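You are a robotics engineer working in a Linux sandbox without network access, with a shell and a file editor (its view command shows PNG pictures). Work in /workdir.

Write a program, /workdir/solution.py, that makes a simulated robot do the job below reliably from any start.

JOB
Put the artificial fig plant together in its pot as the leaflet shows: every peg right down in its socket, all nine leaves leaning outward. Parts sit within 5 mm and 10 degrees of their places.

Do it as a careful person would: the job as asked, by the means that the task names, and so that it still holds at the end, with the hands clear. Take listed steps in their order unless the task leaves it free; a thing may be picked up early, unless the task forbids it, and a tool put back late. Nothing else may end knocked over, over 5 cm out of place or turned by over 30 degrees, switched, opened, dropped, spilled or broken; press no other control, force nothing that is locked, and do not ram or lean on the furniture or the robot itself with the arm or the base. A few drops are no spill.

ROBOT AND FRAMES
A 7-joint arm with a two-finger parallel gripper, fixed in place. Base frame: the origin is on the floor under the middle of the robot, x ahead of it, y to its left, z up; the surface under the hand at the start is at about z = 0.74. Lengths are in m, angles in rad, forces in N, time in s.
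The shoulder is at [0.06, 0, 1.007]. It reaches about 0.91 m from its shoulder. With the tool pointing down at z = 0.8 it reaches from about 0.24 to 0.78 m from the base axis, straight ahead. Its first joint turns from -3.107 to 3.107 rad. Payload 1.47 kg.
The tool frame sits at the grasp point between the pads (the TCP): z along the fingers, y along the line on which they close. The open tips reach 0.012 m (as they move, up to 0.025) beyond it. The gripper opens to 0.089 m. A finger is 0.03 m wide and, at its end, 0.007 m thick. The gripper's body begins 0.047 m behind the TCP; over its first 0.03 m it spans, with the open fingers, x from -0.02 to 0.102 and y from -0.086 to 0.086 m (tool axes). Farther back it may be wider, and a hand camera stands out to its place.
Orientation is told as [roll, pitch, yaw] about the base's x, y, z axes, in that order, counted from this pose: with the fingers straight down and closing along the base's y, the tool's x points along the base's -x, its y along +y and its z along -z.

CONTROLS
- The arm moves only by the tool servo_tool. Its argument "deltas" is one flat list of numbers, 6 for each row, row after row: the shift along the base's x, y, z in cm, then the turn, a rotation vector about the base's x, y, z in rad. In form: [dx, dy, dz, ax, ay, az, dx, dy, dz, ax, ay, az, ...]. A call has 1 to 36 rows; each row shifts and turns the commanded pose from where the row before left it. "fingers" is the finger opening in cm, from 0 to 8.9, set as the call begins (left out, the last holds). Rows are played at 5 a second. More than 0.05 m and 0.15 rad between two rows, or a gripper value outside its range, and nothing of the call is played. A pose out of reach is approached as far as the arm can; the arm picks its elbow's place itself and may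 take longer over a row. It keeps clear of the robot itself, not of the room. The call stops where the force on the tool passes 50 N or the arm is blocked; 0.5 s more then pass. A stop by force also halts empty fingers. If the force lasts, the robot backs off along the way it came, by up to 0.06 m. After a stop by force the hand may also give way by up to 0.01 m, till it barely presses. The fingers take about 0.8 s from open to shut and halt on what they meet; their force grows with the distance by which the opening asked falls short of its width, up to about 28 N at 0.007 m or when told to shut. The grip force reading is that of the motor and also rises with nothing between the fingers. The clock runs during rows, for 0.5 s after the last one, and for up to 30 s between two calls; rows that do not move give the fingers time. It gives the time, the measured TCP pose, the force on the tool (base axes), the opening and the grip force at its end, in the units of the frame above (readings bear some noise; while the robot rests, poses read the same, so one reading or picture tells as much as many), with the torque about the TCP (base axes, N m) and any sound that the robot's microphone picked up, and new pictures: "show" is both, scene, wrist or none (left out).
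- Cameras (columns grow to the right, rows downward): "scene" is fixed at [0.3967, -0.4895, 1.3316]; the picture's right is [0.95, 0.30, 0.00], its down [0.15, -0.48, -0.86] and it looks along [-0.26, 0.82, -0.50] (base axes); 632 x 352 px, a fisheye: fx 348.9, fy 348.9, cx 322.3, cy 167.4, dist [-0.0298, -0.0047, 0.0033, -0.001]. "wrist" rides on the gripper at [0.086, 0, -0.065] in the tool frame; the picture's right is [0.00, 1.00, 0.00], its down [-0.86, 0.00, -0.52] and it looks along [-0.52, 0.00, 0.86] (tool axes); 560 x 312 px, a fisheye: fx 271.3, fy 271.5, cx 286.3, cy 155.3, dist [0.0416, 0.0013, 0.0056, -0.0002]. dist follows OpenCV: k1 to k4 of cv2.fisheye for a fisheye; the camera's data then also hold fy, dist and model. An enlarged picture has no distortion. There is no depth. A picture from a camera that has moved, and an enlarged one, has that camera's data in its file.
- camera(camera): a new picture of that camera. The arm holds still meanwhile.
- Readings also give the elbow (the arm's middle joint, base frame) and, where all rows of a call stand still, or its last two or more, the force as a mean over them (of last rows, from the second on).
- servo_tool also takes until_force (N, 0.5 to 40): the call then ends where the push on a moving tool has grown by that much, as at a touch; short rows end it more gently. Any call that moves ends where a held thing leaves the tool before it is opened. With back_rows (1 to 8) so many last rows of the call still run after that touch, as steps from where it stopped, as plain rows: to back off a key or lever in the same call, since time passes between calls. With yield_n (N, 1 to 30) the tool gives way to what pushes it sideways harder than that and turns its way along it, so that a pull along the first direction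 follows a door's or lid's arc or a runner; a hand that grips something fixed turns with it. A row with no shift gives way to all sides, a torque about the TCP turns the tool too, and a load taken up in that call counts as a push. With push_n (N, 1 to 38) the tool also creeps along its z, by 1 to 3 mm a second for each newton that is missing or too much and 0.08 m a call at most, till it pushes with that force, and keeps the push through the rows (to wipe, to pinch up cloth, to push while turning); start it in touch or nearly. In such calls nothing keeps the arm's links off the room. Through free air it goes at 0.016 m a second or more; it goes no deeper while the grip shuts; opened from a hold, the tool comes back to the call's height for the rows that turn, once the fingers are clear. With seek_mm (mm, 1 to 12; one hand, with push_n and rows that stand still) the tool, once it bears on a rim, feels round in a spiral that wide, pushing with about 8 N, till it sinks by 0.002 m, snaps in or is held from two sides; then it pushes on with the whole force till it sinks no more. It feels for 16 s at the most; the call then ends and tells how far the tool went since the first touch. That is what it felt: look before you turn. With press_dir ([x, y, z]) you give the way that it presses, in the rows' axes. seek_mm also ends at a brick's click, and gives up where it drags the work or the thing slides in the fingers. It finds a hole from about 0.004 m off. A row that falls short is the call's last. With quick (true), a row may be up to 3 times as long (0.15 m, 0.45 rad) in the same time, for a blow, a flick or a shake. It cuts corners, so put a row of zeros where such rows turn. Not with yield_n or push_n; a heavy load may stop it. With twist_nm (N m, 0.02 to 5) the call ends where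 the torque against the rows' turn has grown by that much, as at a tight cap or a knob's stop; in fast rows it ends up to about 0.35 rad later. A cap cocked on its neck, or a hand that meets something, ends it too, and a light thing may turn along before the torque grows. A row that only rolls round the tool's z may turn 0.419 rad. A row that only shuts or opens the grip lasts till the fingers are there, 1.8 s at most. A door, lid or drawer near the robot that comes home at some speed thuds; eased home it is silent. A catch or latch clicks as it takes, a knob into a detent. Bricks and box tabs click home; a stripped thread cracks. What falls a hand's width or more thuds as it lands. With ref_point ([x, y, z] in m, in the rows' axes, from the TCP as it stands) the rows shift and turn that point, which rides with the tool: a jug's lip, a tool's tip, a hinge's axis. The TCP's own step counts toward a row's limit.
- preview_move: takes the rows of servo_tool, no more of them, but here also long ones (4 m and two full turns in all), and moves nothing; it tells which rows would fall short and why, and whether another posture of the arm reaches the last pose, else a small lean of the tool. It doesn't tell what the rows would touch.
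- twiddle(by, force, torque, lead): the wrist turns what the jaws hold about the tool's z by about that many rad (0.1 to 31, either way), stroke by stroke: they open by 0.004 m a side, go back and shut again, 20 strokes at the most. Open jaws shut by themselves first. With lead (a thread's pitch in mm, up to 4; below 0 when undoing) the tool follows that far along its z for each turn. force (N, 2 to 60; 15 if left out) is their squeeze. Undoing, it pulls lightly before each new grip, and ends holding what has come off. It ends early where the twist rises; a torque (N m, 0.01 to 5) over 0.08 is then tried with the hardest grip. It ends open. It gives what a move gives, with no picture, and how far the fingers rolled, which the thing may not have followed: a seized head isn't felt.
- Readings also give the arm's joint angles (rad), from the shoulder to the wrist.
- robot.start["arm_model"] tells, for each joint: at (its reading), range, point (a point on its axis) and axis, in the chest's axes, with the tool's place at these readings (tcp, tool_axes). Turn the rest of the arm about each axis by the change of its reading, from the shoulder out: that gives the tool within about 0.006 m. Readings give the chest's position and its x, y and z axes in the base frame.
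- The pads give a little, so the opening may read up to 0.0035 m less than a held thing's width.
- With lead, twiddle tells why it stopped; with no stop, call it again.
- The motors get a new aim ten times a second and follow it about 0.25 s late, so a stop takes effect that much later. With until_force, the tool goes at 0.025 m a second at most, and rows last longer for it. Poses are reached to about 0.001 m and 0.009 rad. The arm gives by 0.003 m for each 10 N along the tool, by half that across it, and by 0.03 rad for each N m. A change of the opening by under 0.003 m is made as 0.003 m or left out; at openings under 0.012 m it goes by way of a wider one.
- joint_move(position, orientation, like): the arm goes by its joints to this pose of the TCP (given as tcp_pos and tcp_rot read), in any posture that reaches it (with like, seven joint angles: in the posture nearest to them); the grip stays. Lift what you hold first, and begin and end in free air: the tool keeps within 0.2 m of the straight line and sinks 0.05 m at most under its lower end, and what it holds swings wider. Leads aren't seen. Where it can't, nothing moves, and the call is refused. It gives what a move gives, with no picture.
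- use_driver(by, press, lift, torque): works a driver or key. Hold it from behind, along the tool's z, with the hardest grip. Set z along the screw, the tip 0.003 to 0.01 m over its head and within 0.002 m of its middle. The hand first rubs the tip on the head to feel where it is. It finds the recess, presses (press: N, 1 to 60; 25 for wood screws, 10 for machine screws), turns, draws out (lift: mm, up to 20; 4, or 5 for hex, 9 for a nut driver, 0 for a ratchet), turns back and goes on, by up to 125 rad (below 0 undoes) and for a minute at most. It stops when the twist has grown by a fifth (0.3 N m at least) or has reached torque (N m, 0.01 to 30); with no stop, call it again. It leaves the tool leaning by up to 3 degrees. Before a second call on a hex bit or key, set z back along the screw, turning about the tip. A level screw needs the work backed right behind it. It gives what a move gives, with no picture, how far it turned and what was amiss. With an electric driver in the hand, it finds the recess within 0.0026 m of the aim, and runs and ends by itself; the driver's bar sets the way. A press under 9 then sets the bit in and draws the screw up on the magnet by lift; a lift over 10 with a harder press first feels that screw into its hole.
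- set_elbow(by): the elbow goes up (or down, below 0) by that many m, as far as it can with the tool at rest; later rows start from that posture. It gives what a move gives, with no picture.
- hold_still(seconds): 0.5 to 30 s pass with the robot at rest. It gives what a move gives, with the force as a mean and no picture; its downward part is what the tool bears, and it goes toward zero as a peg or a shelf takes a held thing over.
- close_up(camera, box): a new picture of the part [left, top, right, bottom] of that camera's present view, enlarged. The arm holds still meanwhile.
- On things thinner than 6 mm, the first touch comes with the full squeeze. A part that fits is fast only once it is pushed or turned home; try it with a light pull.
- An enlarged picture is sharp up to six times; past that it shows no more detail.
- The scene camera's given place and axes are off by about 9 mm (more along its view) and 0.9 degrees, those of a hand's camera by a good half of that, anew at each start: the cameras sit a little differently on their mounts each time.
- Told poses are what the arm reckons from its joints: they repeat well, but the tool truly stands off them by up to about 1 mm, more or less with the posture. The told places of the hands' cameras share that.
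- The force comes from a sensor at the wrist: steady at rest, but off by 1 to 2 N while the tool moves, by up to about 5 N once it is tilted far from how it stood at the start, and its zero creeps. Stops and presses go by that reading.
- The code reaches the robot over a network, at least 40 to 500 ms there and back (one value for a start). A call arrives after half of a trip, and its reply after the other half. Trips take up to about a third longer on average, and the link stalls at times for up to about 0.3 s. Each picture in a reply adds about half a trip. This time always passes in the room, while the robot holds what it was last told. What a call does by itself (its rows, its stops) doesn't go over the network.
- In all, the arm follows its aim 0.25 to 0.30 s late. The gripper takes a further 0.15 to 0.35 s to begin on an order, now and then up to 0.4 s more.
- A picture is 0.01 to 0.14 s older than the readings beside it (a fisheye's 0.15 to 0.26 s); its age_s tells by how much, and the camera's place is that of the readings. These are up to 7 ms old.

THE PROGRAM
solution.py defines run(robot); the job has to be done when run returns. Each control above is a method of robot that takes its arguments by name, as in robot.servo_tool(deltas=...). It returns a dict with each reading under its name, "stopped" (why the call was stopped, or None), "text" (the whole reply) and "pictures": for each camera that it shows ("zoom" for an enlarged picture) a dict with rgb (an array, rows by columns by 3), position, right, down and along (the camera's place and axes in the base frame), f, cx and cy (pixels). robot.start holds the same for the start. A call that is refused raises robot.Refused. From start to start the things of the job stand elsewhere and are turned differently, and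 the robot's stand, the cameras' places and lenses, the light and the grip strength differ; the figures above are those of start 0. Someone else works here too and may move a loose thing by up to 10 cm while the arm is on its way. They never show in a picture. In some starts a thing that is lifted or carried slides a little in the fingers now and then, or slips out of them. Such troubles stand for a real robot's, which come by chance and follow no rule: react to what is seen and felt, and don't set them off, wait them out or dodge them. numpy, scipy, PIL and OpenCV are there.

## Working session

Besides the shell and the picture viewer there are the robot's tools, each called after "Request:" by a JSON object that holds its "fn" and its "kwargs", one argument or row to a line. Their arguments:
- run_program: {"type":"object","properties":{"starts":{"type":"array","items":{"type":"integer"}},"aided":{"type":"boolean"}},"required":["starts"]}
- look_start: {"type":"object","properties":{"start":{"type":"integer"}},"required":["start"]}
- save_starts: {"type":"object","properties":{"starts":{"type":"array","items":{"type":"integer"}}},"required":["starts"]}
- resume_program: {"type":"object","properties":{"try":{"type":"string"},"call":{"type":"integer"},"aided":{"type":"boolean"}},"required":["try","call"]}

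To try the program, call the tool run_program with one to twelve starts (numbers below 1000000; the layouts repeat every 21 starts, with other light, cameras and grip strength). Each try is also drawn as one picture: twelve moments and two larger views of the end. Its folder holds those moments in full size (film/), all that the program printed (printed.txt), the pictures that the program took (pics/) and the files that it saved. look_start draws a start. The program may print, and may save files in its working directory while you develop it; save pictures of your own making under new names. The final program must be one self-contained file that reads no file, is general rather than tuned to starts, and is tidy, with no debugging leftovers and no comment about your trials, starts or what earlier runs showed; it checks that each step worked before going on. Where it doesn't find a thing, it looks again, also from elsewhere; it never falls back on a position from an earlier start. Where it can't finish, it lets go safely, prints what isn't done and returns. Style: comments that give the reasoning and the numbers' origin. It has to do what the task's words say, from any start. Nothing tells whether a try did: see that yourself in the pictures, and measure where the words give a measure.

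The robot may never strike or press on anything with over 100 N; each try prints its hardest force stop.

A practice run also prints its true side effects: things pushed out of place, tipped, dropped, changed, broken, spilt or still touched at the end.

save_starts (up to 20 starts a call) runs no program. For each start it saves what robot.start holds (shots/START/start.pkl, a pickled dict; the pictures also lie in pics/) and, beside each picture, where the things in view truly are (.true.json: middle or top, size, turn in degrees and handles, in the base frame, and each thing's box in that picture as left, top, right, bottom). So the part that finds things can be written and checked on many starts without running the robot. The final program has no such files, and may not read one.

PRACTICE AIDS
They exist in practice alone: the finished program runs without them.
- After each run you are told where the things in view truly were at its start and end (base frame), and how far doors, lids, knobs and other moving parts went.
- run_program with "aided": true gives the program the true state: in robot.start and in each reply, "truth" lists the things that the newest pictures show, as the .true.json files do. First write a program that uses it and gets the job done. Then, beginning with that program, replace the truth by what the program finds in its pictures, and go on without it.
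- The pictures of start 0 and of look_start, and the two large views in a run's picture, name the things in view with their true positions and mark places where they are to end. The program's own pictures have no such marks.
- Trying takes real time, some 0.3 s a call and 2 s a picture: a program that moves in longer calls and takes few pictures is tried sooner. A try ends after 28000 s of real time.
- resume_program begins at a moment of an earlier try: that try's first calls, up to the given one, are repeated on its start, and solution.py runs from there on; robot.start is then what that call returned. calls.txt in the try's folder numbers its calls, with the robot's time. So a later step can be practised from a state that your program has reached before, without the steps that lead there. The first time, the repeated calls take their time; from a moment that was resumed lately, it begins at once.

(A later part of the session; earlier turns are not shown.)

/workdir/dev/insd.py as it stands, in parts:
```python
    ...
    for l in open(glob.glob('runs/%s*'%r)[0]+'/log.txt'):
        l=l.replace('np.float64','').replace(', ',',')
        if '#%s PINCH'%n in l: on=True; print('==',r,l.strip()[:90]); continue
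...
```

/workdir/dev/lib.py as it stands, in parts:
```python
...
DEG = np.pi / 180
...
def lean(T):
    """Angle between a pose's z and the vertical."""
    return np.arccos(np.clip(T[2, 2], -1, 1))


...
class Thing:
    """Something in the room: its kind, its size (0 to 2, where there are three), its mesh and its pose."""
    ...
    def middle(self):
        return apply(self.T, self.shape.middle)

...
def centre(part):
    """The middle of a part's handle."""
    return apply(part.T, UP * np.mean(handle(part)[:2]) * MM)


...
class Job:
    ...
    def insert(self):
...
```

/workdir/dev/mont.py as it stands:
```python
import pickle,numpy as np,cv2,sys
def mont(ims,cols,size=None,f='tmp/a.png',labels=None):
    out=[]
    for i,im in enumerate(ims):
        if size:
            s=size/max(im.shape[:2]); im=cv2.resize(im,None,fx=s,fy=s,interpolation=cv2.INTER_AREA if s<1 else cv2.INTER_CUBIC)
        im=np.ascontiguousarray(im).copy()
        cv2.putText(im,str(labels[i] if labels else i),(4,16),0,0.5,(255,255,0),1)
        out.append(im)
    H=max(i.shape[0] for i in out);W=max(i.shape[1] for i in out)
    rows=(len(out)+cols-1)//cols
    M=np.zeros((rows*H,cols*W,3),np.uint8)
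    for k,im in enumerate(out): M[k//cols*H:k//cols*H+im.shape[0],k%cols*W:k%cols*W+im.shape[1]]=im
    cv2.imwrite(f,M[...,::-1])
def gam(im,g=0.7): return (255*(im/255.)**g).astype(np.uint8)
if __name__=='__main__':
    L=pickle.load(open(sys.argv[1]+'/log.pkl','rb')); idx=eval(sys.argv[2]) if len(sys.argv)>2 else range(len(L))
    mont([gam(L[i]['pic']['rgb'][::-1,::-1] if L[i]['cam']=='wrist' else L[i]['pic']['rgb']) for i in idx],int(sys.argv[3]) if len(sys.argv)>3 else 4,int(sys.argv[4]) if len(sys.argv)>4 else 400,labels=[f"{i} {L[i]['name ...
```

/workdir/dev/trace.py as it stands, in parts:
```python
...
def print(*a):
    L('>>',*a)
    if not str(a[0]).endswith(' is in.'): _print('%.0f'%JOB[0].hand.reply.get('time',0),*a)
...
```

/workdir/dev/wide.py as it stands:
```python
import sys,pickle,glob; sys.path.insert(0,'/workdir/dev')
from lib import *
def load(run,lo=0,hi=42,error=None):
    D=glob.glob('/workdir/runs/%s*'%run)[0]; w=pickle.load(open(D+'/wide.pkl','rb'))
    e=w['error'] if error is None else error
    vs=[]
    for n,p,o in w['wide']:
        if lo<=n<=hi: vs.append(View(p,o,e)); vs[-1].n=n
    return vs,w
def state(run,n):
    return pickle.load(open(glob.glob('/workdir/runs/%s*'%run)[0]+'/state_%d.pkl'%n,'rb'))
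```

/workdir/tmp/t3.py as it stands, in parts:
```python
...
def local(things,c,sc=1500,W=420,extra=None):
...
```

View /workdir/runs/026_start55/film.png

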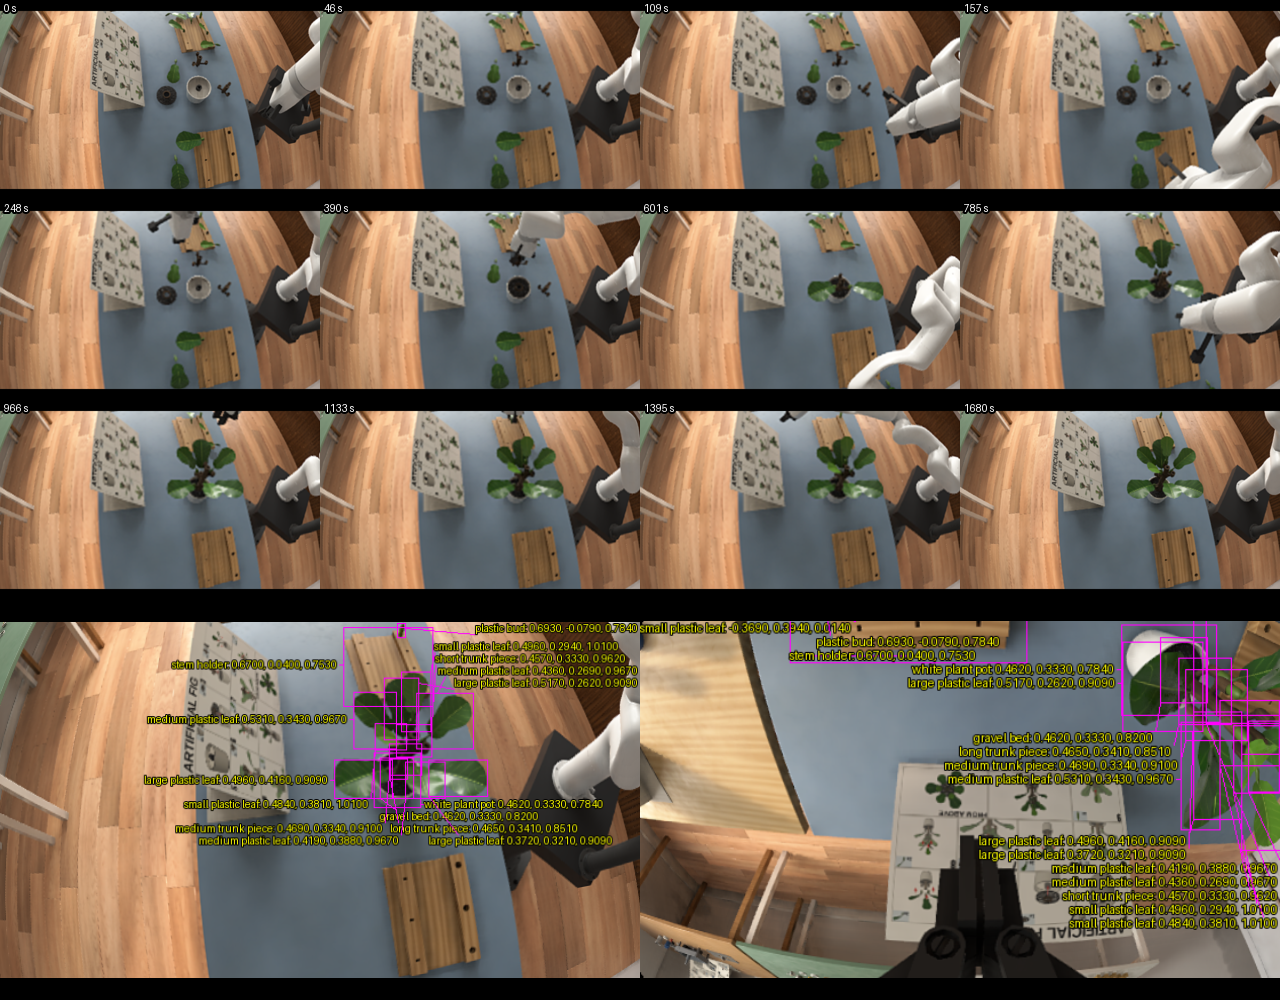

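```bash
cd /workdir && for f in runs/*/log.txt; do if grep -q "slipped out" $f; then echo "== $f"; grep -B7 -A3 "slipped out" $f | grep -E "truth|servo|joint" | sed 's/np.float64//g; s/, /,/g; s/  */ /g; s/F \[[^]]*\]//; s/q \[.*//; s/stopped in row \([0-9]*\).*/STOP\1/' | cut -c1-130; fi; done
```

```text
== runs/021_start42/log.txt
 834.9 #423 servo 8 {} p [0.299,0.4288,0.8162]  w 0.0123 
 837.3 #425 servo 35 {} p [0.4011,0.3597,1.0945]  w 0.0 STOP12
 837.3 #425 truth small plastic leaf [0.405,0.505,0.754] 125
 841.1 #426 servo 1 {'fingers': 0.0} p [0.401,0.3597,1.0942]  w 0.0 
 842.2 #427 servo 27 {} p [0.3203,0.3254,0.9821]  w 0.0 
== runs/021_start45/log.txt
1123.5 #596 servo 4 {'until_force': 10} p [0.636,-0.0525,0.7755]  w 0.0199 
1125.2 #597 servo 1 {'fingers': 0.0} p [0.636,-0.0525,0.7755]  w 0.0123 
1126.7 #598 servo 8 {} p [0.6357,-0.0528,0.8205]  w 0.0 STOP8
1126.7 #598 truth medium plastic leaf [0.662,-0.036,0.744] 52
1128.6 #599 servo 1 {'fingers': 0.0} p [0.6357,-0.0527,0.8202]  w 0.0 
1129.5 #600 servo 7 {} p [0.6015,-0.0685,0.9822]  w 0.0 
== runs/021_start46/log.txt
 312.0 #166 servo 15 {} p [0.6048,0.0985,1.0013]  w 0.0327 
 312.0 #166 truth gravel bed [0.597,0.104,0.971] 14
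 316.1 #168 servo 15 {} p [0.5198,0.0765,1.0009]  w 0.0 STOP12
 316.1 #168 truth gravel bed [0.447,0.013,0.766] 148
 316.1 #168 truth long trunk piece [0.34,0.055,0.765] 52
 319.3 #169 servo 6 {} p [0.5033,0.0626,0.9706]  w 0.0 
 319.3 #169 truth gravel bed [0.452,-0.002,0.748] 180
== runs/021_start47/log.txt
 223.3 #132 servo 8 {} p [0.4516,0.1158,0.8206]  w 0.0124 
 223.3 #132 truth small plastic leaf [0.485,0.115,0.789] 63
 225.5 #134 servo 12 {} p [0.4911,0.0734,0.8214]  w 0.0 STOP6
 225.5 #134 truth small plastic leaf [0.506,0.08,0.745] 63
 227.8 #135 servo 1 {'fingers': 0.0} p [0.4912,0.0734,0.8214]  w 0.0 
 228.6 #136 servo 18 {} p [0.4605,0.0136,0.9823]  w 0.0 
== runs/023_start50/log.txt
1065.7 #676 servo 35 {} p [0.4354,-0.116,1.0762]  w 0.0 STOP15
1065.7 #676 truth small plastic leaf [0.257,-0.211,0.747] 63
1065.7 #676 truth small plastic leaf [0.267,-0.314,0.745] 63
1070.4 #678 servo 8 {} p [0.4718,0.0257,1.1015]  w 0.0 
== runs/023_start55/log.txt
1211.5 #672 servo 36 {} p [0.3159,0.55,1.0344]  w 0.012 
1211.5 #672 truth small plastic leaf [0.355,0.552,1.001] 60
1222.3 #673 servo 23 {} p [0.1562,0.5838,1.0334]  w 0.0 STOP7
1222.3 #673 truth small plastic leaf [0.294,0.619,0.756] 123
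1224.5 #674 servo 1 {'fingers': 0.0} p [0.1562,0.5838,1.0333]  w 0.0 
1225.6 #676 servo 7 {} p [0.1381,0.5451,0.9822]  w 0.0 
== runs/026_start55/log.txt
1144.6 #748 truth small plastic leaf [0.574,0.258,1.109] 74
1147.2 #749 joint 0 {} p [0.3395,0.509,1.148]  w 0.012 
1147.2 #749 truth small plastic leaf [0.312,0.49,1.108] 70
1149.7 #750 joint 0 {} p [0.0273,0.5696,1.1497]  w 0.012 
1149.7 #750 truth small plastic leaf [-0.013,0.57,1.117] 59
1152.3 #752 servo 11 {} p [0.0273,0.5693,0.8236]  w 0.0 STOP9
1152.3 #752 truth small plastic leaf [-0.374,0.484,0.082] 57
1155.2 #753 servo 1 {'fingers': 0.0} p [0.0273,0.5693,0.8236]  w 0.0 
1155.2 #753 truth small plastic leaf [-0.369,0.394,0.014] 125
```

```bash
cd /workdir && cat dev/off.py; cat tmp/t3.py; cat src/e_find.py
```

```text
import sys; sys.path.insert(0,'/workdir/dev')
from sv import *
def job_at(run,n):
    d=state(run,n); D=glob.glob('/workdir/runs/%s*'%run)[0]; w=pickle.load(open(D+'/wide.pkl','rb')); r=Rob(); r.start=w['start']; j=Job(r)
    j.hand.error=d['error']; j.table=d['table']; s=j.scene=Scene.__new__(Scene); s.table,s.white,s.edge=d['table'],d['white'],d['edge']; s.things=[]; j.clues=d['clues']; j.doubt=d.get('doubt',False)
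    for k,z,T,n in d['things']: s.things.append(Thing(k,z,T)); s.things[-1].parked=n
    if d['plant']:
        j.plant=Plant(s.things[d['plant'][0]]); j.planner=Planner(j.hand.joints,j.table,s.edge)
        for i,seat in d['plant'][1]: j.plant.attach(s.things[i],seat)
    j.hand.T=d['T']; q=j.hand.joints.solve(d['T']); j.hand.reply=dict(r.start); j.hand.reply['joint angles']=q; j.hand.reply['width']=0.02
    if d['held']: k,z,G,b=d['held']; j.held=Thing(k,z,j.hand.T@inv(G)); j.grasp=j.gripped=Grasp(j.held,G); j.bound_for_plant=b
    return j
import sys,time; sys.path.insert(0,'/workdir/dev')
from off import *
from mont import mont
COL=dict(leaf=(40,160,40),bud=(200,200,0),trunk=(120,60,10),gravel=(0,0,0),pot=(255,255,255),holder=(220,180,120),leaflet=(250,200,250))
def local(things,c,sc=1500,W=420,extra=None):
    im=np.full((W,W,3),(120,140,180),np.uint8)
    P=np.concatenate([np.c_[t.cloud(1*MM if t.kind in('leaf','bud','trunk') else 2.5*MM),np.tile(COL[t.kind],(len(t.cloud(1*MM if t.kind in('leaf','bud','trunk') else 2.5*MM)),1))] for t in things if norm(t.middle-c)<0.45])
    P=P[np.argsort(P[:,2])]
    u=np.c_[W/2-(P[:,1]-c[1])*sc,W/2-(P[:,0]-c[0])*sc].round().astype(int)
    for (x,y),p in zip(u,P):
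        if 0<=x<W and 0<=y<W: im[max(y-1,0):y+2,max(x-1,0):x+2]=np.clip(p[3:]*(0.55+min(p[2]-0.74,0.06)*12),0,255)
    if extra is not None:
        for X in extra: cv2.circle(im,(int(W/2-(X[1]-c[1])*sc),int(W/2-(X[0]-c[0])*sc)),3,(255,0,0),-1)
    return im
def last(run): return max(int(f.split('_')[-1][:-4]) for f in glob.glob('/workdir/runs/%s*/state_*.pkl'%run))
if __name__=='__main__':
  ims=[]
  for run in ('023_start49','023_start55'):
    j=job_at(run,last(run)); o=j.order()
    for t in o.loose:
        if t.kind=='leaf':
            print(run,t.name,t.T[:3,3].round(3),six(t.T)[3:] if 0 else round(lean(t.T)/DEG),t.parked,o.into_plant(t),o.aside(t),'without plant',o.aside(t,*j.plant.parts),'alone',j.planner.lift(t,[]))
            ims.append(local(j.things,t.middle,extra=[centre(t)]))
  th,hull,err=pickle.load(open('tmp/found33.pkl','rb')); th=[Thing(*t) for t in th]
  for t in th:
    if t.name=='medium leaf': print(t.T[:3,3].round(3),round(lean(t.T)/DEG)); ims.append(local(th,t.middle,extra=[centre(t)]))
  mont(ims,3,420)


# ---------------------------------------------------------------- finding things
# Each picture is sorted into colour classes, and the pictures are cast back into a grid over the table. A thing
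# shows there as a patch of its own shape; its mesh is slid over the grid, and the best places are then checked
# against the edges in the pictures.

COLOUR = dict(leaf='green', bud='green', trunk='brown', gravel='black', pot='pale', holder='wood', leaflet='pale')
PARTS = ('gravel', 'trunk', 'leaf', 'bud')
LYING = (41, 52, 62)  # degrees by which the three leaves lean when they rest on peg and blade; from their meshes
ON_BACK = (-143, -134, -125)  # the same when they rest on stalk and midrib


def bluish(rgb):
    """The table top is the only blue thing of any size."""
    r, g, b = np.moveaxis(rgb.astype(float), -1, 0)
    return (b > 1.08 * r) & (g < 1.05 * b) & (b > 40)


def classes(view, white):
    """How well each pixel fits each class, from 0 to 1. Colours count relative to the table's (`white`), which
    takes out the camera's cast; the bounds lie half way between the values measured on the things."""
    r, g, b = np.moveaxis(np.log((cv2.GaussianBlur(view.rgb.astype(np.float32), (0, 0), 0.8) + 2) / white), -1, 0)
    warm, green, bright = r - b, g - (r + b) / 2, np.float32((r + g + b) / 3)
    spot = cv2.morphologyEx(bright, cv2.MORPH_BLACKHAT, cv2.getStructuringElement(cv2.MORPH_ELLIPSE, (15, 15)))

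    def over(value, bound, soft):
        return np.clip((value - bound) / (2 * soft) + 0.5, 0, 1)

    leafy, woody = over(green, 0.2, 0.08), over(warm, 0.55, 0.1)
    grey = over(warm, 0.17, 0.07) * (1 - woody) * (1 - leafy)
    return dict(green=leafy, table=1 - over(warm, 0.17, 0.07), wood=woody * (1 - leafy),
                brown=over(warm, 0.45, 0.1) * (1 - leafy) * over(-bright, 0.5, 0.35),
                black=grey * over(-bright, 0.75, 0.15), pale=grey * over(bright, -0.65, 0.15),
                hole=cv2.dilate(over(spot, 0.6, 0.25), np.ones((3, 3))) * (1 - leafy))


class Grid:
    """For each cell over a stretch of table and each class, the share of the views that see that class there.
    The pixels of the fingers and of things already known do not count."""

    def __init__(self, views, white, names, known, low, high, cell, table):
        self.low, self.cell, self.table = np.asarray(low, float), cell, table
        self.count = nx, ny, nz = np.ceil((high - self.low) / cell).astype(int)
        ground = self.low[:2] + cell * np.stack(np.meshgrid(np.arange(nx), np.arange(ny)), -1)
        sums = np.zeros((nz, ny, nx, len(names) + 1), np.float32)
        for view in views:
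            eye, found = view.T[:3, 3], classes(view, white)
            image = np.stack([found[name] for name in names] + [np.ones(view.rgb.shape[:2])], -1).astype(np.float32)
            image[view.handed() | view.covered(known)] = 0
            u = view.project(np.dstack([ground, np.full((ny, nx), table)])).astype(np.float32)
            near = (1 / (((ground - eye[:2]) ** 2).sum(2) + (eye[2] - table) ** 2)).astype(np.float32)
            flat = cv2.remap(image, u[..., 0], u[..., 1], cv2.INTER_LINEAR) * near[..., None] ** 1.5
            cx, cy = (eye[:2] - self.low[:2]) / cell
            for k, z in enumerate(self.low[2] + cell * np.arange(nz)):
                s = (eye[2] - z) / (eye[2] - table)  # a higher layer is the table's picture shrunk towards the eye
                if s > 0.15:
                    sums[k] += cv2.warpAffine(flat, np.array([[s, 0, cx - s * cx], [0, s, cy - s * cy]]), (nx, ny))
        # A view from 0.4 m weighs 16. The 6 keeps what only one view shows from counting in full.
        self.share = {name: sums[..., k] / (sums[..., -1] + 6) for k, name in enumerate(names)}

    def places(self, cells):
        """The x and y of cells given as rows and columns."""
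        return self.low[:2] + self.cell * np.asarray(cells)[:, ::-1]

    def score(self, poses, name, points, weights):
        X = (points @ poses[:, :3, :3].transpose(0, 2, 1) + poses[:, None, :3, 3] - self.low) / self.cell
        return ndimage.map_coordinates(self.share[name], X.T[::-1], order=1).T @ weights


def attitudes(thing):
    """The ways in which a thing may rest: its tilt, and heights (mm) of its lowest point above the table."""
    if thing.kind == 'leaf':  # in a holder; on peg and blade, maybe across a rail; on its back
        tilts = [LYING[thing.size] + d for d in (-14, 0, 14)] + [ON_BACK[thing.size] + d for d in (-12, 2)]
        return [(turn(y=DROOP), [RAIL - LEAF_PEG])] + [
            (turn(x=roll * DEG) @ turn(y=tilt * DEG), [0, 12, RAIL]) for tilt in tilts for roll in (-22, 0, 22)]
    if thing.kind == 'trunk':  # on its peg; on two cups with peg or top; on its top
        between_cups = turn(z=-(CUP_BEARING[thing.size] + 60) * DEG)
        return [(turn(y=tilt * DEG) @ between_cups, [0, 6, RAIL]) for tilt in (0, 65, 85, 128, 180)]
    if thing.kind == 'bud':
        return [(np.eye(4), [0, RAIL - BUD_PEG]), (turn(y=88 * DEG), [0, 8, RAIL])]
    return [(np.eye(4), [0, 8, RAIL] if thing.kind == 'gravel' else [0])]


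def stencil(thing, tilt, gap, count):
    """A class, with points (in the thing's axes) that should show it and points `gap` beside them that should
    not. The first weigh 1 in all and the others -1."""
    name, dense = COLOUR[thing.kind], apply(tilt, thing.shape.cloud(gap / 2))
    if thing.kind == 'leaflet':  # it hides what is behind it, so only its footprint stands out
        dense = dense * (1, 1, 0)
    if thing.kind == 'trunk' and lean(tilt) < 0.1:  # a trunk hardly shows against a holder, but its sockets do
        name, gap, dense = 'hole', 1.3 * gap, apply(tilt, np.array([S[:3, 3] for S in cups(thing.size) + top(thing.size)[:1]]))
    random = np.random.default_rng(0)
    inside = dense[random.permutation(len(dense))[:count]]
    beside = (dense[:, None] + np.c_[circle(gap, 6), np.zeros(6)]).reshape(-1, 3)
    squeeze = (1, 1, 0.4)  # the views are from above, so they tell heights less well
    beside = thinned(beside[cKDTree(dense * squeeze).query(beside * squeeze)[0] > 0.7 * gap], gap / 2)
    beside = beside[random.permutation(len(beside))[:count]]
    return (name, apply(inv(tilt), np.r_[inside, beside]),
            np.r_[np.full(len(inside), 1 / len(inside)), np.full(len(beside), -1 / len(beside))])


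def guesses(grid, thing):
    """Poses at which a thing's shape shows in a grid, as things with a score."""
    gap, (nx, ny, _) = 1.8 * grid.cell, grid.count
    whole = dict(pot=1, gravel=1).get(thing.kind, 360)
    turns = np.arange(0, whole, 15 if thing.kind in ('leaf', 'bud') else 7.5) * DEG
    found = []
    for tilt, heights in attitudes(thing):
        name, points, weights = stencil(thing, tilt, gap, 70)
        share, stride = grid.share[name], 1 if name == 'hole' else 2
        cells = np.argwhere(ndimage.maximum_filter(share.max(0), 3)[::stride, ::stride] > 0.4) * stride
        centred = tilt @ pose(p=-points[weights > 0].mean(0))
        floor = grid.table - apply(centred, thing.shape.corners)[:, 2].min()
        tries = [shift(z=floor + height * MM) @ turn(z=a) @ centred for height in heights for a in turns]
        steps = [np.round((apply(T, points) - UP * grid.low[2]) / grid.cell).astype(int) @ (1, nx, nx * ny) for T in tries]
        scores = np.array([share.take((cells @ (nx, 1))[:, None] + step, mode='clip') @ weights for step in steps])
        for k, i in zip(*np.unravel_index(np.argsort(-scores, axis=None)[:400], scores.shape)):
            if scores[k, i] > 0.12:
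                found.append((scores[k, i], shift(*grid.places(cells[i:i + 1])[0]) @ tries[k], tilt))
    kept, middles = [], np.zeros((0, 3))
    for score, T, tilt in sorted(found, key=lambda f: -f[0]):  # the best four unlike ones in each neighbourhood
        guess = thing.at(T)
        near = np.flatnonzero(norm(middles - guess.middle) < 5 * gap)
        if len(kept) < 48 and len(near) < 4 and not any(alike(guess, kept[k], 2.5 * gap) for k in near):
            guess.tilt = tilt
            kept, middles = kept + [guess], np.r_[middles, [guess.middle]]
    random = np.random.default_rng(0)
    for guess in kept:  # each is shaken into place by ever smaller random steps
        marks = stencil(thing, guess.tilt, gap, 160)
        free = np.array([1, 1, 1, 1, 1, 1] if lean(guess.tilt) > 0.1 else [1, 1, 0.3 * (thing.kind in PARTS), 0, 0, 1])
        for size in np.geomspace(1, 0.15, 14):
            steps = random.normal(size=(24, 6)) * free * size * grid.cell
            steps[0] = 0
            poses = np.tile(guess.T, (len(steps), 1, 1))
            R = Rotation.from_rotvec(steps[:, 3:] * 1.5 / thing.shape.radius).as_matrix()
            poses[:, :3, :3] = R @ guess.T[:3, :3]
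            poses[:, :3, 3] = guess.middle + steps[:, :3] + R @ (guess.T[:3, 3] - guess.middle)
            scores = grid.score(poses, *marks)
            guess.T, guess.score = poses[scores.argmax()], scores.max()
    return kept


def alike(a, b, within):
    """Whether two things are of one kind and lie in nearly the same way, allowing for their symmetry."""
    if a.name != b.name or norm(a.middle - b.middle) > within:
        return False
    order = dict(trunk=3, pot=24, gravel=24, bud=24).get(a.kind, 1)
    R = a.T[:3, :3].T @ b.T[:3, :3]
    spin = wrap(order * np.arctan2(R[1, 0] - R[0, 1], R[0, 0] + R[1, 1])) / order
    return np.hypot(np.arccos(np.clip(R[2, 2], -1, 1)), spin) * a.shape.radius < within


def shared(a, b, within):
    """The share of a's surface that lies near b's."""
    if norm(a.middle - b.middle) > a.shape.radius + b.shape.radius:
        return 0.0
    return (cKDTree(b.cloud(7 * MM)).query(a.cloud(7 * MM))[0] < within).mean()


def in_sight(thing, view, mask):
    """The share of a thing that a view shows outside a mask."""
    X = thing.cloud(max(7 * MM, thing.shape.radius / 10))
    u = view.project(X)
    u = u[view.shows(u)].astype(int)
    return (~mask[u[:, 1], u[:, 0]]).sum() / len(X)


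def best_views(thing, views, count):
    """The views that show most of a thing, and largest."""
    worth = np.array([in_sight(thing, view, view.handed()) / norm(thing.middle - view.T[:3, 3]) for view in views])
    return [views[k] for k in np.argsort(-worth)[:count] if worth[k] > 0.3 * worth.max()]


def settle(thing, views, others, reach, **how):
    """Fits a loose thing that may be about `reach` from where it is thought to be."""
    d = reach / 2 / MM
    a = min(d * MM / thing.shape.radius * 1.5 / DEG, 8)
    level = thing.kind not in PARTS
    tip = 0.2 if level else min(a, 2) if lean(thing.T) < 0.1 else a
    return fit(thing, views, others, [d, d, min(d, 2) if level else d, tip, tip, a], reach, **how)


def recognise(grid, views, wanted, known, enough):
    """Finds as many as it can of the wanted things (kinds and sizes, one entry for each), best first."""
    wanted, found = list(wanted), []
    pool = [g for kind, size in dict.fromkeys(wanted) for g in guesses(grid, Thing(kind, size))]
    pool = [g for g in sorted(pool, key=lambda g: -g.score) if g.score > 0.15]
    for _ in range(len(wanted) + 6):
        pool = [g for g in pool if (g.kind, g.size) in wanted]
        if not pool:
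            break
        rivals = pool[:1]
        for g in pool[1:]:
            if len(rivals) < 5 and g.score > 0.6 * pool[0].score and shared(g, pool[0], 3 * grid.cell) > 0.4:
                if not any(alike(g, r, 2 * grid.cell) for r in rivals):
                    rivals.append(g)
        pool = [g for g in pool if not any(alike(g, r, 2 * grid.cell) for r in rivals)]
        for g in rivals:
            chosen = best_views(g, views, 4)
            g.agreement = settle(g, chosen, known + found, 2 * grid.cell, starts=16, count=200) if chosen else 0
            # An outline may also fit by slipping onto a thing found before, or onto a smaller copy in front of it.
            twins = [t for t in known + found if COLOUR[t.kind] == COLOUR[g.kind] and t.kind != 'leaflet'
                     and norm(t.middle - g.middle) < 0.15]
            if twins and sum(in_sight(g, v, v.covered(twins)) - 0.3 * in_sight(g, v, v.handed()) for v in chosen) < 0:
                g.agreement = 0
        best = max(rivals, key=lambda g: g.agreement + 0.3 * g.score)
        if best.agreement > enough:
            wanted.remove((best.kind, best.size))
            found.append(best)
            pool = [g for g in pool if shared(g, best, 3 * grid.cell) < 0.5]
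    return found


def inside(edge, place):
    """How far a point lies within the table's edge."""
    return cv2.pointPolygonTest(edge.astype(np.float32), (float(place[0]), float(place[1])), True)


class Scene:
    """The table and the things known on it."""

    def __init__(self, views, table):
        self.things, self.table = [], table
        pixels = np.concatenate([view.rgb[::4, ::4].reshape(-1, 3) for view in views])
        self.white = np.median(pixels[bluish(pixels)], 0).astype(np.float32) + 2
        grid = Grid(views, self.white, ['table'], [], (-1.25, -1.25, table), (1.25, 1.25, table + MM), 0.01, table)
        patches = ndimage.label(ndimage.binary_opening(grid.share['table'][0] > 0.4, iterations=2))[0]
        areas = np.bincount(patches.ravel()) * (np.arange(patches.max() + 1) > 0)
        # The things on it may cut the top into patches; stray blue elsewhere is small or far from the largest.
        near = np.unique(patches[ndimage.distance_transform_edt(patches != areas.argmax()) < 0.25 / grid.cell])
        top = grid.places(np.argwhere(np.isin(patches, near[areas[near] * grid.cell ** 2 > 0.012])))
        self.edge = cv2.convexHull(top.astype(np.float32))[:, 0].astype(float)

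    def find(self, views, wanted, around=None):
        """Adds and returns those of the wanted things that the views show, on all the table or round a point."""
        wanted, low, high = list(wanted), self.edge.min(0) - 0.06, self.edge.max(0) + 0.06
        count = len(self.things)
        if around is not None:
            low, high = np.maximum(low, around[:2] - 0.32), np.minimum(high, around[:2] + 0.32)

        def take(grid, kinds, enough):
            for thing in recognise(grid, views, [w for w in wanted if w[0] in kinds], self.things, enough):
                wanted.remove((thing.kind, thing.size))
                self.things.append(thing)

        if any(kind not in PARTS for kind, _ in wanted):
            grid = Grid(views, self.white, ['wood', 'pale'], self.things, np.r_[low, self.table],
                        np.r_[high, self.table + 0.28], 0.01, self.table)
            on_table = np.zeros(grid.count[1::-1], np.uint8)  # the floor is wood as well
            cv2.fillConvexPoly(on_table, ((self.edge - low) / grid.cell).round().astype(np.int32), 1)
            for share in grid.share.values():
                share *= ndimage.binary_dilation(on_table, iterations=4)
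            for kind, enough in (('pot', 0.45), ('holder', 0.4), ('leaflet', 0.7)):
                take(grid, [kind], enough)
        # What is found in one round is masked in the next, which brings out what it half hid.
        for enough in (0.75, 0.62, 0.55):
            if any(kind in PARTS for kind, _ in wanted):
                grid = Grid(views, self.white, ['green', 'brown', 'black', 'hole'],
                            [t for t in self.things if t.kind != 'holder'], np.r_[low, self.table - 0.016],
                            np.r_[high, self.table + 0.13], 0.004, self.table)
                take(grid, ['leaf', 'bud'], enough)
                take(grid, ['gravel'], enough)
                take(grid, ['trunk'], enough - 0.12)  # brown on wood has weak edges
        return self.things[count:]

    def without(self, things):
        scene = copy.copy(self)
        scene.things = [t for t in self.things if t not in things]
        return scene

    def gone(self, thing, view):
        """Whether a fisheye picture shows that a thing is no longer where it was."""
        if in_sight(thing, view, view.handed()) < 0.6:
            return False
        trial = thing.at(thing.T)
        agrees = settle(trial, [view], [t for t in self.things if t is not thing], 4 * MM, starts=8, count=200)
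        return agrees < 0.4 and sum(t.silhouette.sum() for t in trial.traces) > 50
```

```bash
cd /workdir && grep -E "truth medium plastic leaf|'until_force': 2\}|servo 15" runs/026_start54/log.txt | sed 's/np.float64//g; s/, /,/g; s/  */ /g; s/q \[.*//; s/stopped in row \([0-9]*\).*/STOP\1/' | cut -c1-140 | tail -50; ls runs/026_start54/*.jpg | grep -n -i "drag\|inspect" | head; cat dev/sv.py | head -40
```

```text
 545.8 #414 truth medium plastic leaf [0.462,0.311,0.79] 52
 549.1 #416 truth medium plastic leaf [0.459,0.31,0.751] 52
 552.0 #417 truth medium plastic leaf [0.461,0.31,0.744] 52
 625.2 #460 servo 20 {'until_force': 2} p [0.5584,-0.3704,0.7892] F [0.2,-0.2,1.1] w 0.0 STOP13
 628.6 #461 servo 15 {} p [0.603,-0.3701,0.7783] F [0.1,-0.1,0.2] w 0.0 
 641.9 #470 servo 15 {} p [0.6032,-0.1726,0.9791] F [0.0,-0.2,0.4] w 0.0 
 651.1 #477 servo 15 {} p [0.5108,-0.0373,0.9792] F [0.1,-0.3,0.1] w 0.0 
 705.8 #509 servo 20 {'until_force': 2} p [0.5585,-0.3708,0.7892] F [0.0,0.0,0.4] w 0.0 STOP17
 709.9 #510 servo 15 {} p [0.6036,-0.3707,0.7786] F [0.0,0.1,0.2] w 0.0 
 723.2 #519 servo 15 {} p [0.603,-0.1732,0.9799] F [0.2,0.6,0.2] w 0.0 
 732.5 #526 servo 15 {} p [0.5095,-0.0375,0.9791] F [0.2,0.3,0.0] w 0.0 
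 787.4 #558 servo 20 {'until_force': 2} p [0.5591,-0.371,0.789] F [0.2,0.4,0.9] w 0.0 STOP17
 791.6 #559 servo 15 {} p [0.604,-0.3704,0.7789] F [0.0,0.2,0.0] w 0.0 
 804.9 #568 servo 15 {} p [0.6025,-0.1738,0.9795] F [0.1,0.3,0.0] w 0.0 
 814.1 #575 servo 15 {} p [0.5096,-0.0383,0.9795] F [0.3,0.3,-0.1] w 0.0 
 869.2 #607 servo 20 {'until_force': 2} p [0.5577,-0.3724,0.7899] F [0.2,0.4,0.0] w 0.0 STOP15
 873.1 #608 servo 15 {} p [0.6028,-0.3715,0.7786] F [0.0,0.4,0.0] w 0.0 
 886.3 #617 servo 15 {} p [0.6028,-0.1735,0.9799] F [0.2,0.5,-0.3] w 0.0 
 895.7 #624 servo 15 {} p [0.5102,-0.0384,0.9791] F [0.3,0.4,0.2] w 0.0 
 952.9 #656 servo 20 {'until_force': 2} p [0.5584,-0.373,0.789] F [0.0,0.1,0.7] w 0.0 STOP17
 957.0 #657 servo 15 {} p [0.6035,-0.3725,0.7777] F [0.0,0.3,-0.1] w 0.0 
 970.2 #666 servo 15 {} p [0.6024,-0.1737,0.9789] F [0.2,0.6,0.0] w 0.0 
 979.4 #673 servo 15 {} p [0.5097,-0.0377,0.9793] F [0.3,0.2,-0.2] w 0.0 
1036.3 #705 servo 20 {'until_force': 2} p [0.5581,-0.3732,0.7893] F [-0.3,0.2,0.5] w 0.0 STOP17
1040.4 #706 servo 15 {} p [0.6029,-0.3733,0.7785] F [0.2,0.3,-0.2] w 0.0 
1053.7 #715 servo 15 {} p [0.602,-0.1741,0.9793] F [-0.2,0.6,0.0] w 0.0 
1062.9 #722 servo 15 {} p [0.5103,-0.0382,0.9788] F [0.2,0.4,-0.2] w 0.0 
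1116.2 #754 servo 20 {'until_force': 2} p [0.5578,-0.3735,0.7892] F [0.1,0.0,0.9] w 0.0 STOP16
1120.2 #755 servo 15 {} p [0.6032,-0.3727,0.7786] F [-0.3,0.3,0.1] w 0.0 
1133.6 #764 servo 15 {} p [0.6029,-0.1733,0.9809] F [0.0,0.4,-0.1] w 0.0 
1142.8 #771 servo 15 {} p [0.5104,-0.0376,0.9799] F [0.1,0.4,0.0] w 0.0 
1199.8 #803 servo 20 {'until_force': 2} p [0.5587,-0.3733,0.7893] F [0.3,0.4,0.1] w 0.0 STOP16
1203.8 #804 servo 15 {} p [0.6032,-0.3726,0.7779] F [0.1,0.4,-0.1] w 0.0 
1217.2 #813 servo 15 {} p [0.6026,-0.1736,0.9799] F [0.0,0.2,0.0] w 0.0 
1226.4 #820 servo 15 {} p [0.5098,-0.0378,0.9796] F [0.3,0.2,-0.1] w 0.0 
1282.6 #852 servo 20 {'until_force': 2} p [0.5575,-0.3744,0.7896] F [0.3,0.0,0.1] w 0.0 STOP15
1286.5 #853 servo 15 {} p [0.6032,-0.3743,0.778] F [0.2,0.3,-0.1] w 0.0 
1299.7 #862 servo 15 {} p [0.6038,-0.1733,0.9797] F [0.0,0.5,-0.2] w 0.0 
1308.9 #869 servo 15 {} p [0.5109,-0.0383,0.9796] F [0.8,0.3,-0.1] w 0.0 
1364.9 #901 servo 20 {'until_force': 2} p [0.5583,-0.3743,0.789] F [0.6,0.5,0.8] w 0.0 STOP17
1369.0 #902 servo 15 {} p [0.6027,-0.3739,0.7785] F [0.4,0.2,0.1] w 0.0 
1369.0 #902 truth medium plastic leaf [0.557,-0.375,0.747] 56
1382.4 #911 servo 15 {} p [0.6024,-0.1721,0.9794] F [0.4,0.5,-0.3] w 0.0 
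1391.6 #918 servo 15 {} p [0.5098,-0.038,0.9795] F [0.3,0.6,-0.2] w 0.0 
1448.3 #950 servo 20 {'until_force': 2} p [0.5579,-0.3749,0.7893] F [0.7,-0.1,0.3] w 0.0 STOP17
1452.4 #951 servo 15 {} p [0.6032,-0.3746,0.7774] F [0.5,0.3,-0.3] w 0.0 
1465.6 #960 servo 15 {} p [0.6021,-0.1735,0.9799] F [0.3,0.2,-0.5] w 0.0 
1474.8 #967 servo 15 {} p [0.5108,-0.0378,0.9797] F [0.3,0.2,-0.5] w 0.0 
1532.2 #999 servo 20 {'until_force': 2} p [0.5578,-0.3753,0.7892] F [0.6,0.4,0.5] w 0.0 STOP16
1536.2 #1000 servo 15 {} p [0.6031,-0.3748,0.7784] F [0.2,0.3,-0.3] w 0.0 
41:runs/026_start54/v041_455_drag_medium_leaf.jpg
43:runs/026_start54/v043_504_drag_medium_leaf.jpg
45:runs/026_start54/v045_553_drag_medium_leaf.jpg
47:runs/026_start54/v047_602_drag_medium_leaf.jpg
49:runs/026_start54/v049_651_drag_medium_leaf.jpg
51:runs/026_start54/v051_700_drag_medium_leaf.jpg
53:runs/026_start54/v053_749_drag_medium_leaf.jpg
55:runs/026_start54/v055_798_drag_medium_leaf.jpg
57:runs/026_start54/v057_847_drag_medium_leaf.jpg
59:runs/026_start54/v059_896_drag_medium_leaf.jpg
import sys,re,time; sys.path.insert(0,'/workdir/dev')
from wide import *
def truths(run,upto):
    out=[]
    for l in open(glob.glob('/workdir/runs/%s*'%run)[0]+'/log.txt'):
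        m=re.search(r'#(\d+)\s+truth (.*) (\[.*\]) (\d+)',l)
        if m and int(m[1])<=upto: out.append((m[2].replace('plastic ','').replace(' piece','').replace('white plant ','').replace('stem ',''),np.array(eval(m[3])),int(m[4])))
    return out
def sweep_end(run):
    for l in open(glob.glob('/workdir/runs/%s*'%run)[0]+'/log.txt'):
        m=re.search(r'#(\d+) (SEARCH|GAUGE)',l)
        if m: return int(m[1])
class Rob: pass
def replay(run):
    n=sweep_end(run); vs,w=load(run,0,n); r=Rob(); r.start=w['start']; job=Job(r); job.search=lambda e:None
    def sweep():
        for v in vs: v.T=v.told@job.hand.error
        return vs
    job.sweep=sweep; job.survey(); return job,vs,truths(run,n)
if __name__=='__main__':
    for run in sys.argv[1:]:
        t0=time.time(); job,vs,tr=replay(run); bad=[]
        for name,c,tilt in tr:
            d=min([norm((t.middle-c)[:2 if name in('leaflet',) else 3]) for t in job.things if t.name==name]+[9])
            if d>(0.012 if 'trunk' in name or name=='leaflet' else 0.006): bad.append('%s %s %s'%(name,c[:2],'MISSING' if d>0.1 else '%.0fmm'%(d/MM)))
        print(run,len(vs),'views %.0fs'%(time.time()-t0),'edge',job.scene.edge.min(0).round(2),job.scene.edge.max(0).round(2),bad,'weak',[(t.name,round(t.agreement,2)) for t in job.things if t.agreement<0.65],flush=True)
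```

```bash
cd /workdir && cat > tmp/a1.py <<'EOF'
import sys; sys.path.insert(0,'/workdir/tmp')
from t3 import *
import os
print([f for f in sorted(os.listdir('runs/026_start54')) if f.endswith('jpg')][55:75])
ims=[]
for n in (447,500,990):
    d=state('026_start54',n)
    th=[Thing(k,z,T) for k,z,T,_ in d['things']]
    L=[t for t in th if t.name=='medium leaf' and t.middle[1]<-0.3]
    for t in L:
        print(n,t.T[:3,3].round(3),t.middle.round(3),round(lean(t.T)/DEG),t.T[:3,:3].round(2).tolist())
        ims.append(local(th,t.middle,extra=[centre(t)]))
mont(ims,3,420)
EOF
python tmp/a1.py; cat dev/mont.py
```

```text
['v056_821_review_pot.jpg', 'v057_847_drag_medium_leaf.jpg', 'v058_870_review_pot.jpg', 'v059_896_drag_medium_leaf.jpg', 'v060_919_review_pot.jpg', 'v061_945_drag_medium_leaf.jpg', 'v062_968_review_pot.jpg', 'v063_994_drag_medium_leaf.jpg']
447 [ 0.536 -0.324  0.755] [ 0.557 -0.37   0.746] 54 [[0.25, 0.9, 0.34], [-0.52, 0.43, -0.74], [-0.81, 0.01, 0.58]]
447 [ 0.61  -0.562  0.75 ] [ 0.64  -0.521  0.742] 52 [[0.36, -0.81, 0.46], [0.5, 0.59, 0.64], [-0.79, 0.0, 0.61]]
500 [ 0.61  -0.562  0.75 ] [ 0.64  -0.521  0.742] 52 [[0.36, -0.81, 0.46], [0.5, 0.59, 0.64], [-0.79, 0.0, 0.61]]
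500 [ 0.538 -0.324  0.756] [ 0.558 -0.37   0.747] 56 [[0.04, 0.86, 0.5], [-0.62, 0.42, -0.66], [-0.78, -0.29, 0.56]]
990 [ 0.61  -0.562  0.75 ] [ 0.64  -0.521  0.742] 52 [[0.36, -0.81, 0.46], [0.5, 0.59, 0.64], [-0.79, 0.0, 0.61]]
990 [ 0.539 -0.328  0.756] [ 0.558 -0.375  0.747] 56 [[0.04, 0.87, 0.5], [-0.63, 0.41, -0.67], [-0.78, -0.29, 0.56]]
import pickle,numpy as np,cv2,sys
def mont(ims,cols,size=None,f='tmp/a.png',labels=None):
    out=[]
    for i,im in enumerate(ims):
        if size:
            s=size/max(im.shape[:2]); im=cv2.resize(im,None,fx=s,fy=s,interpolation=cv2.INTER_AREA if s<1 else cv2.INTER_CUBIC)
        im=np.ascontiguousarray(im).copy()
        cv2.putText(im,str(labels[i] if labels else i),(4,16),0,0.5,(255,255,0),1)
        out.append(im)
    H=max(i.shape[0] for i in out);W=max(i.shape[1] for i in out)
    rows=(len(out)+cols-1)//cols
    M=np.zeros((rows*H,cols*W,3),np.uint8)
    for k,im in enumerate(out): M[k//cols*H:k//cols*H+im.shape[0],k%cols*W:k%cols*W+im.shape[1]]=im
    cv2.imwrite(f,M[...,::-1])
def gam(im,g=0.7): return (255*(im/255.)**g).astype(np.uint8)
if __name__=='__main__':
    L=pickle.load(open(sys.argv[1]+'/log.pkl','rb')); idx=eval(sys.argv[2]) if len(sys.argv)>2 else range(len(L))
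    mont([gam(L[i]['pic']['rgb'][::-1,::-1] if L[i]['cam']=='wrist' else L[i]['pic']['rgb']) for i in idx],int(sys.argv[3]) if len(sys.argv)>3 else 4,int(sys.argv[4]) if len(sys.argv)>4 else 400,labels=[f"{i} {L[i]['name']}" for i in idx])
```

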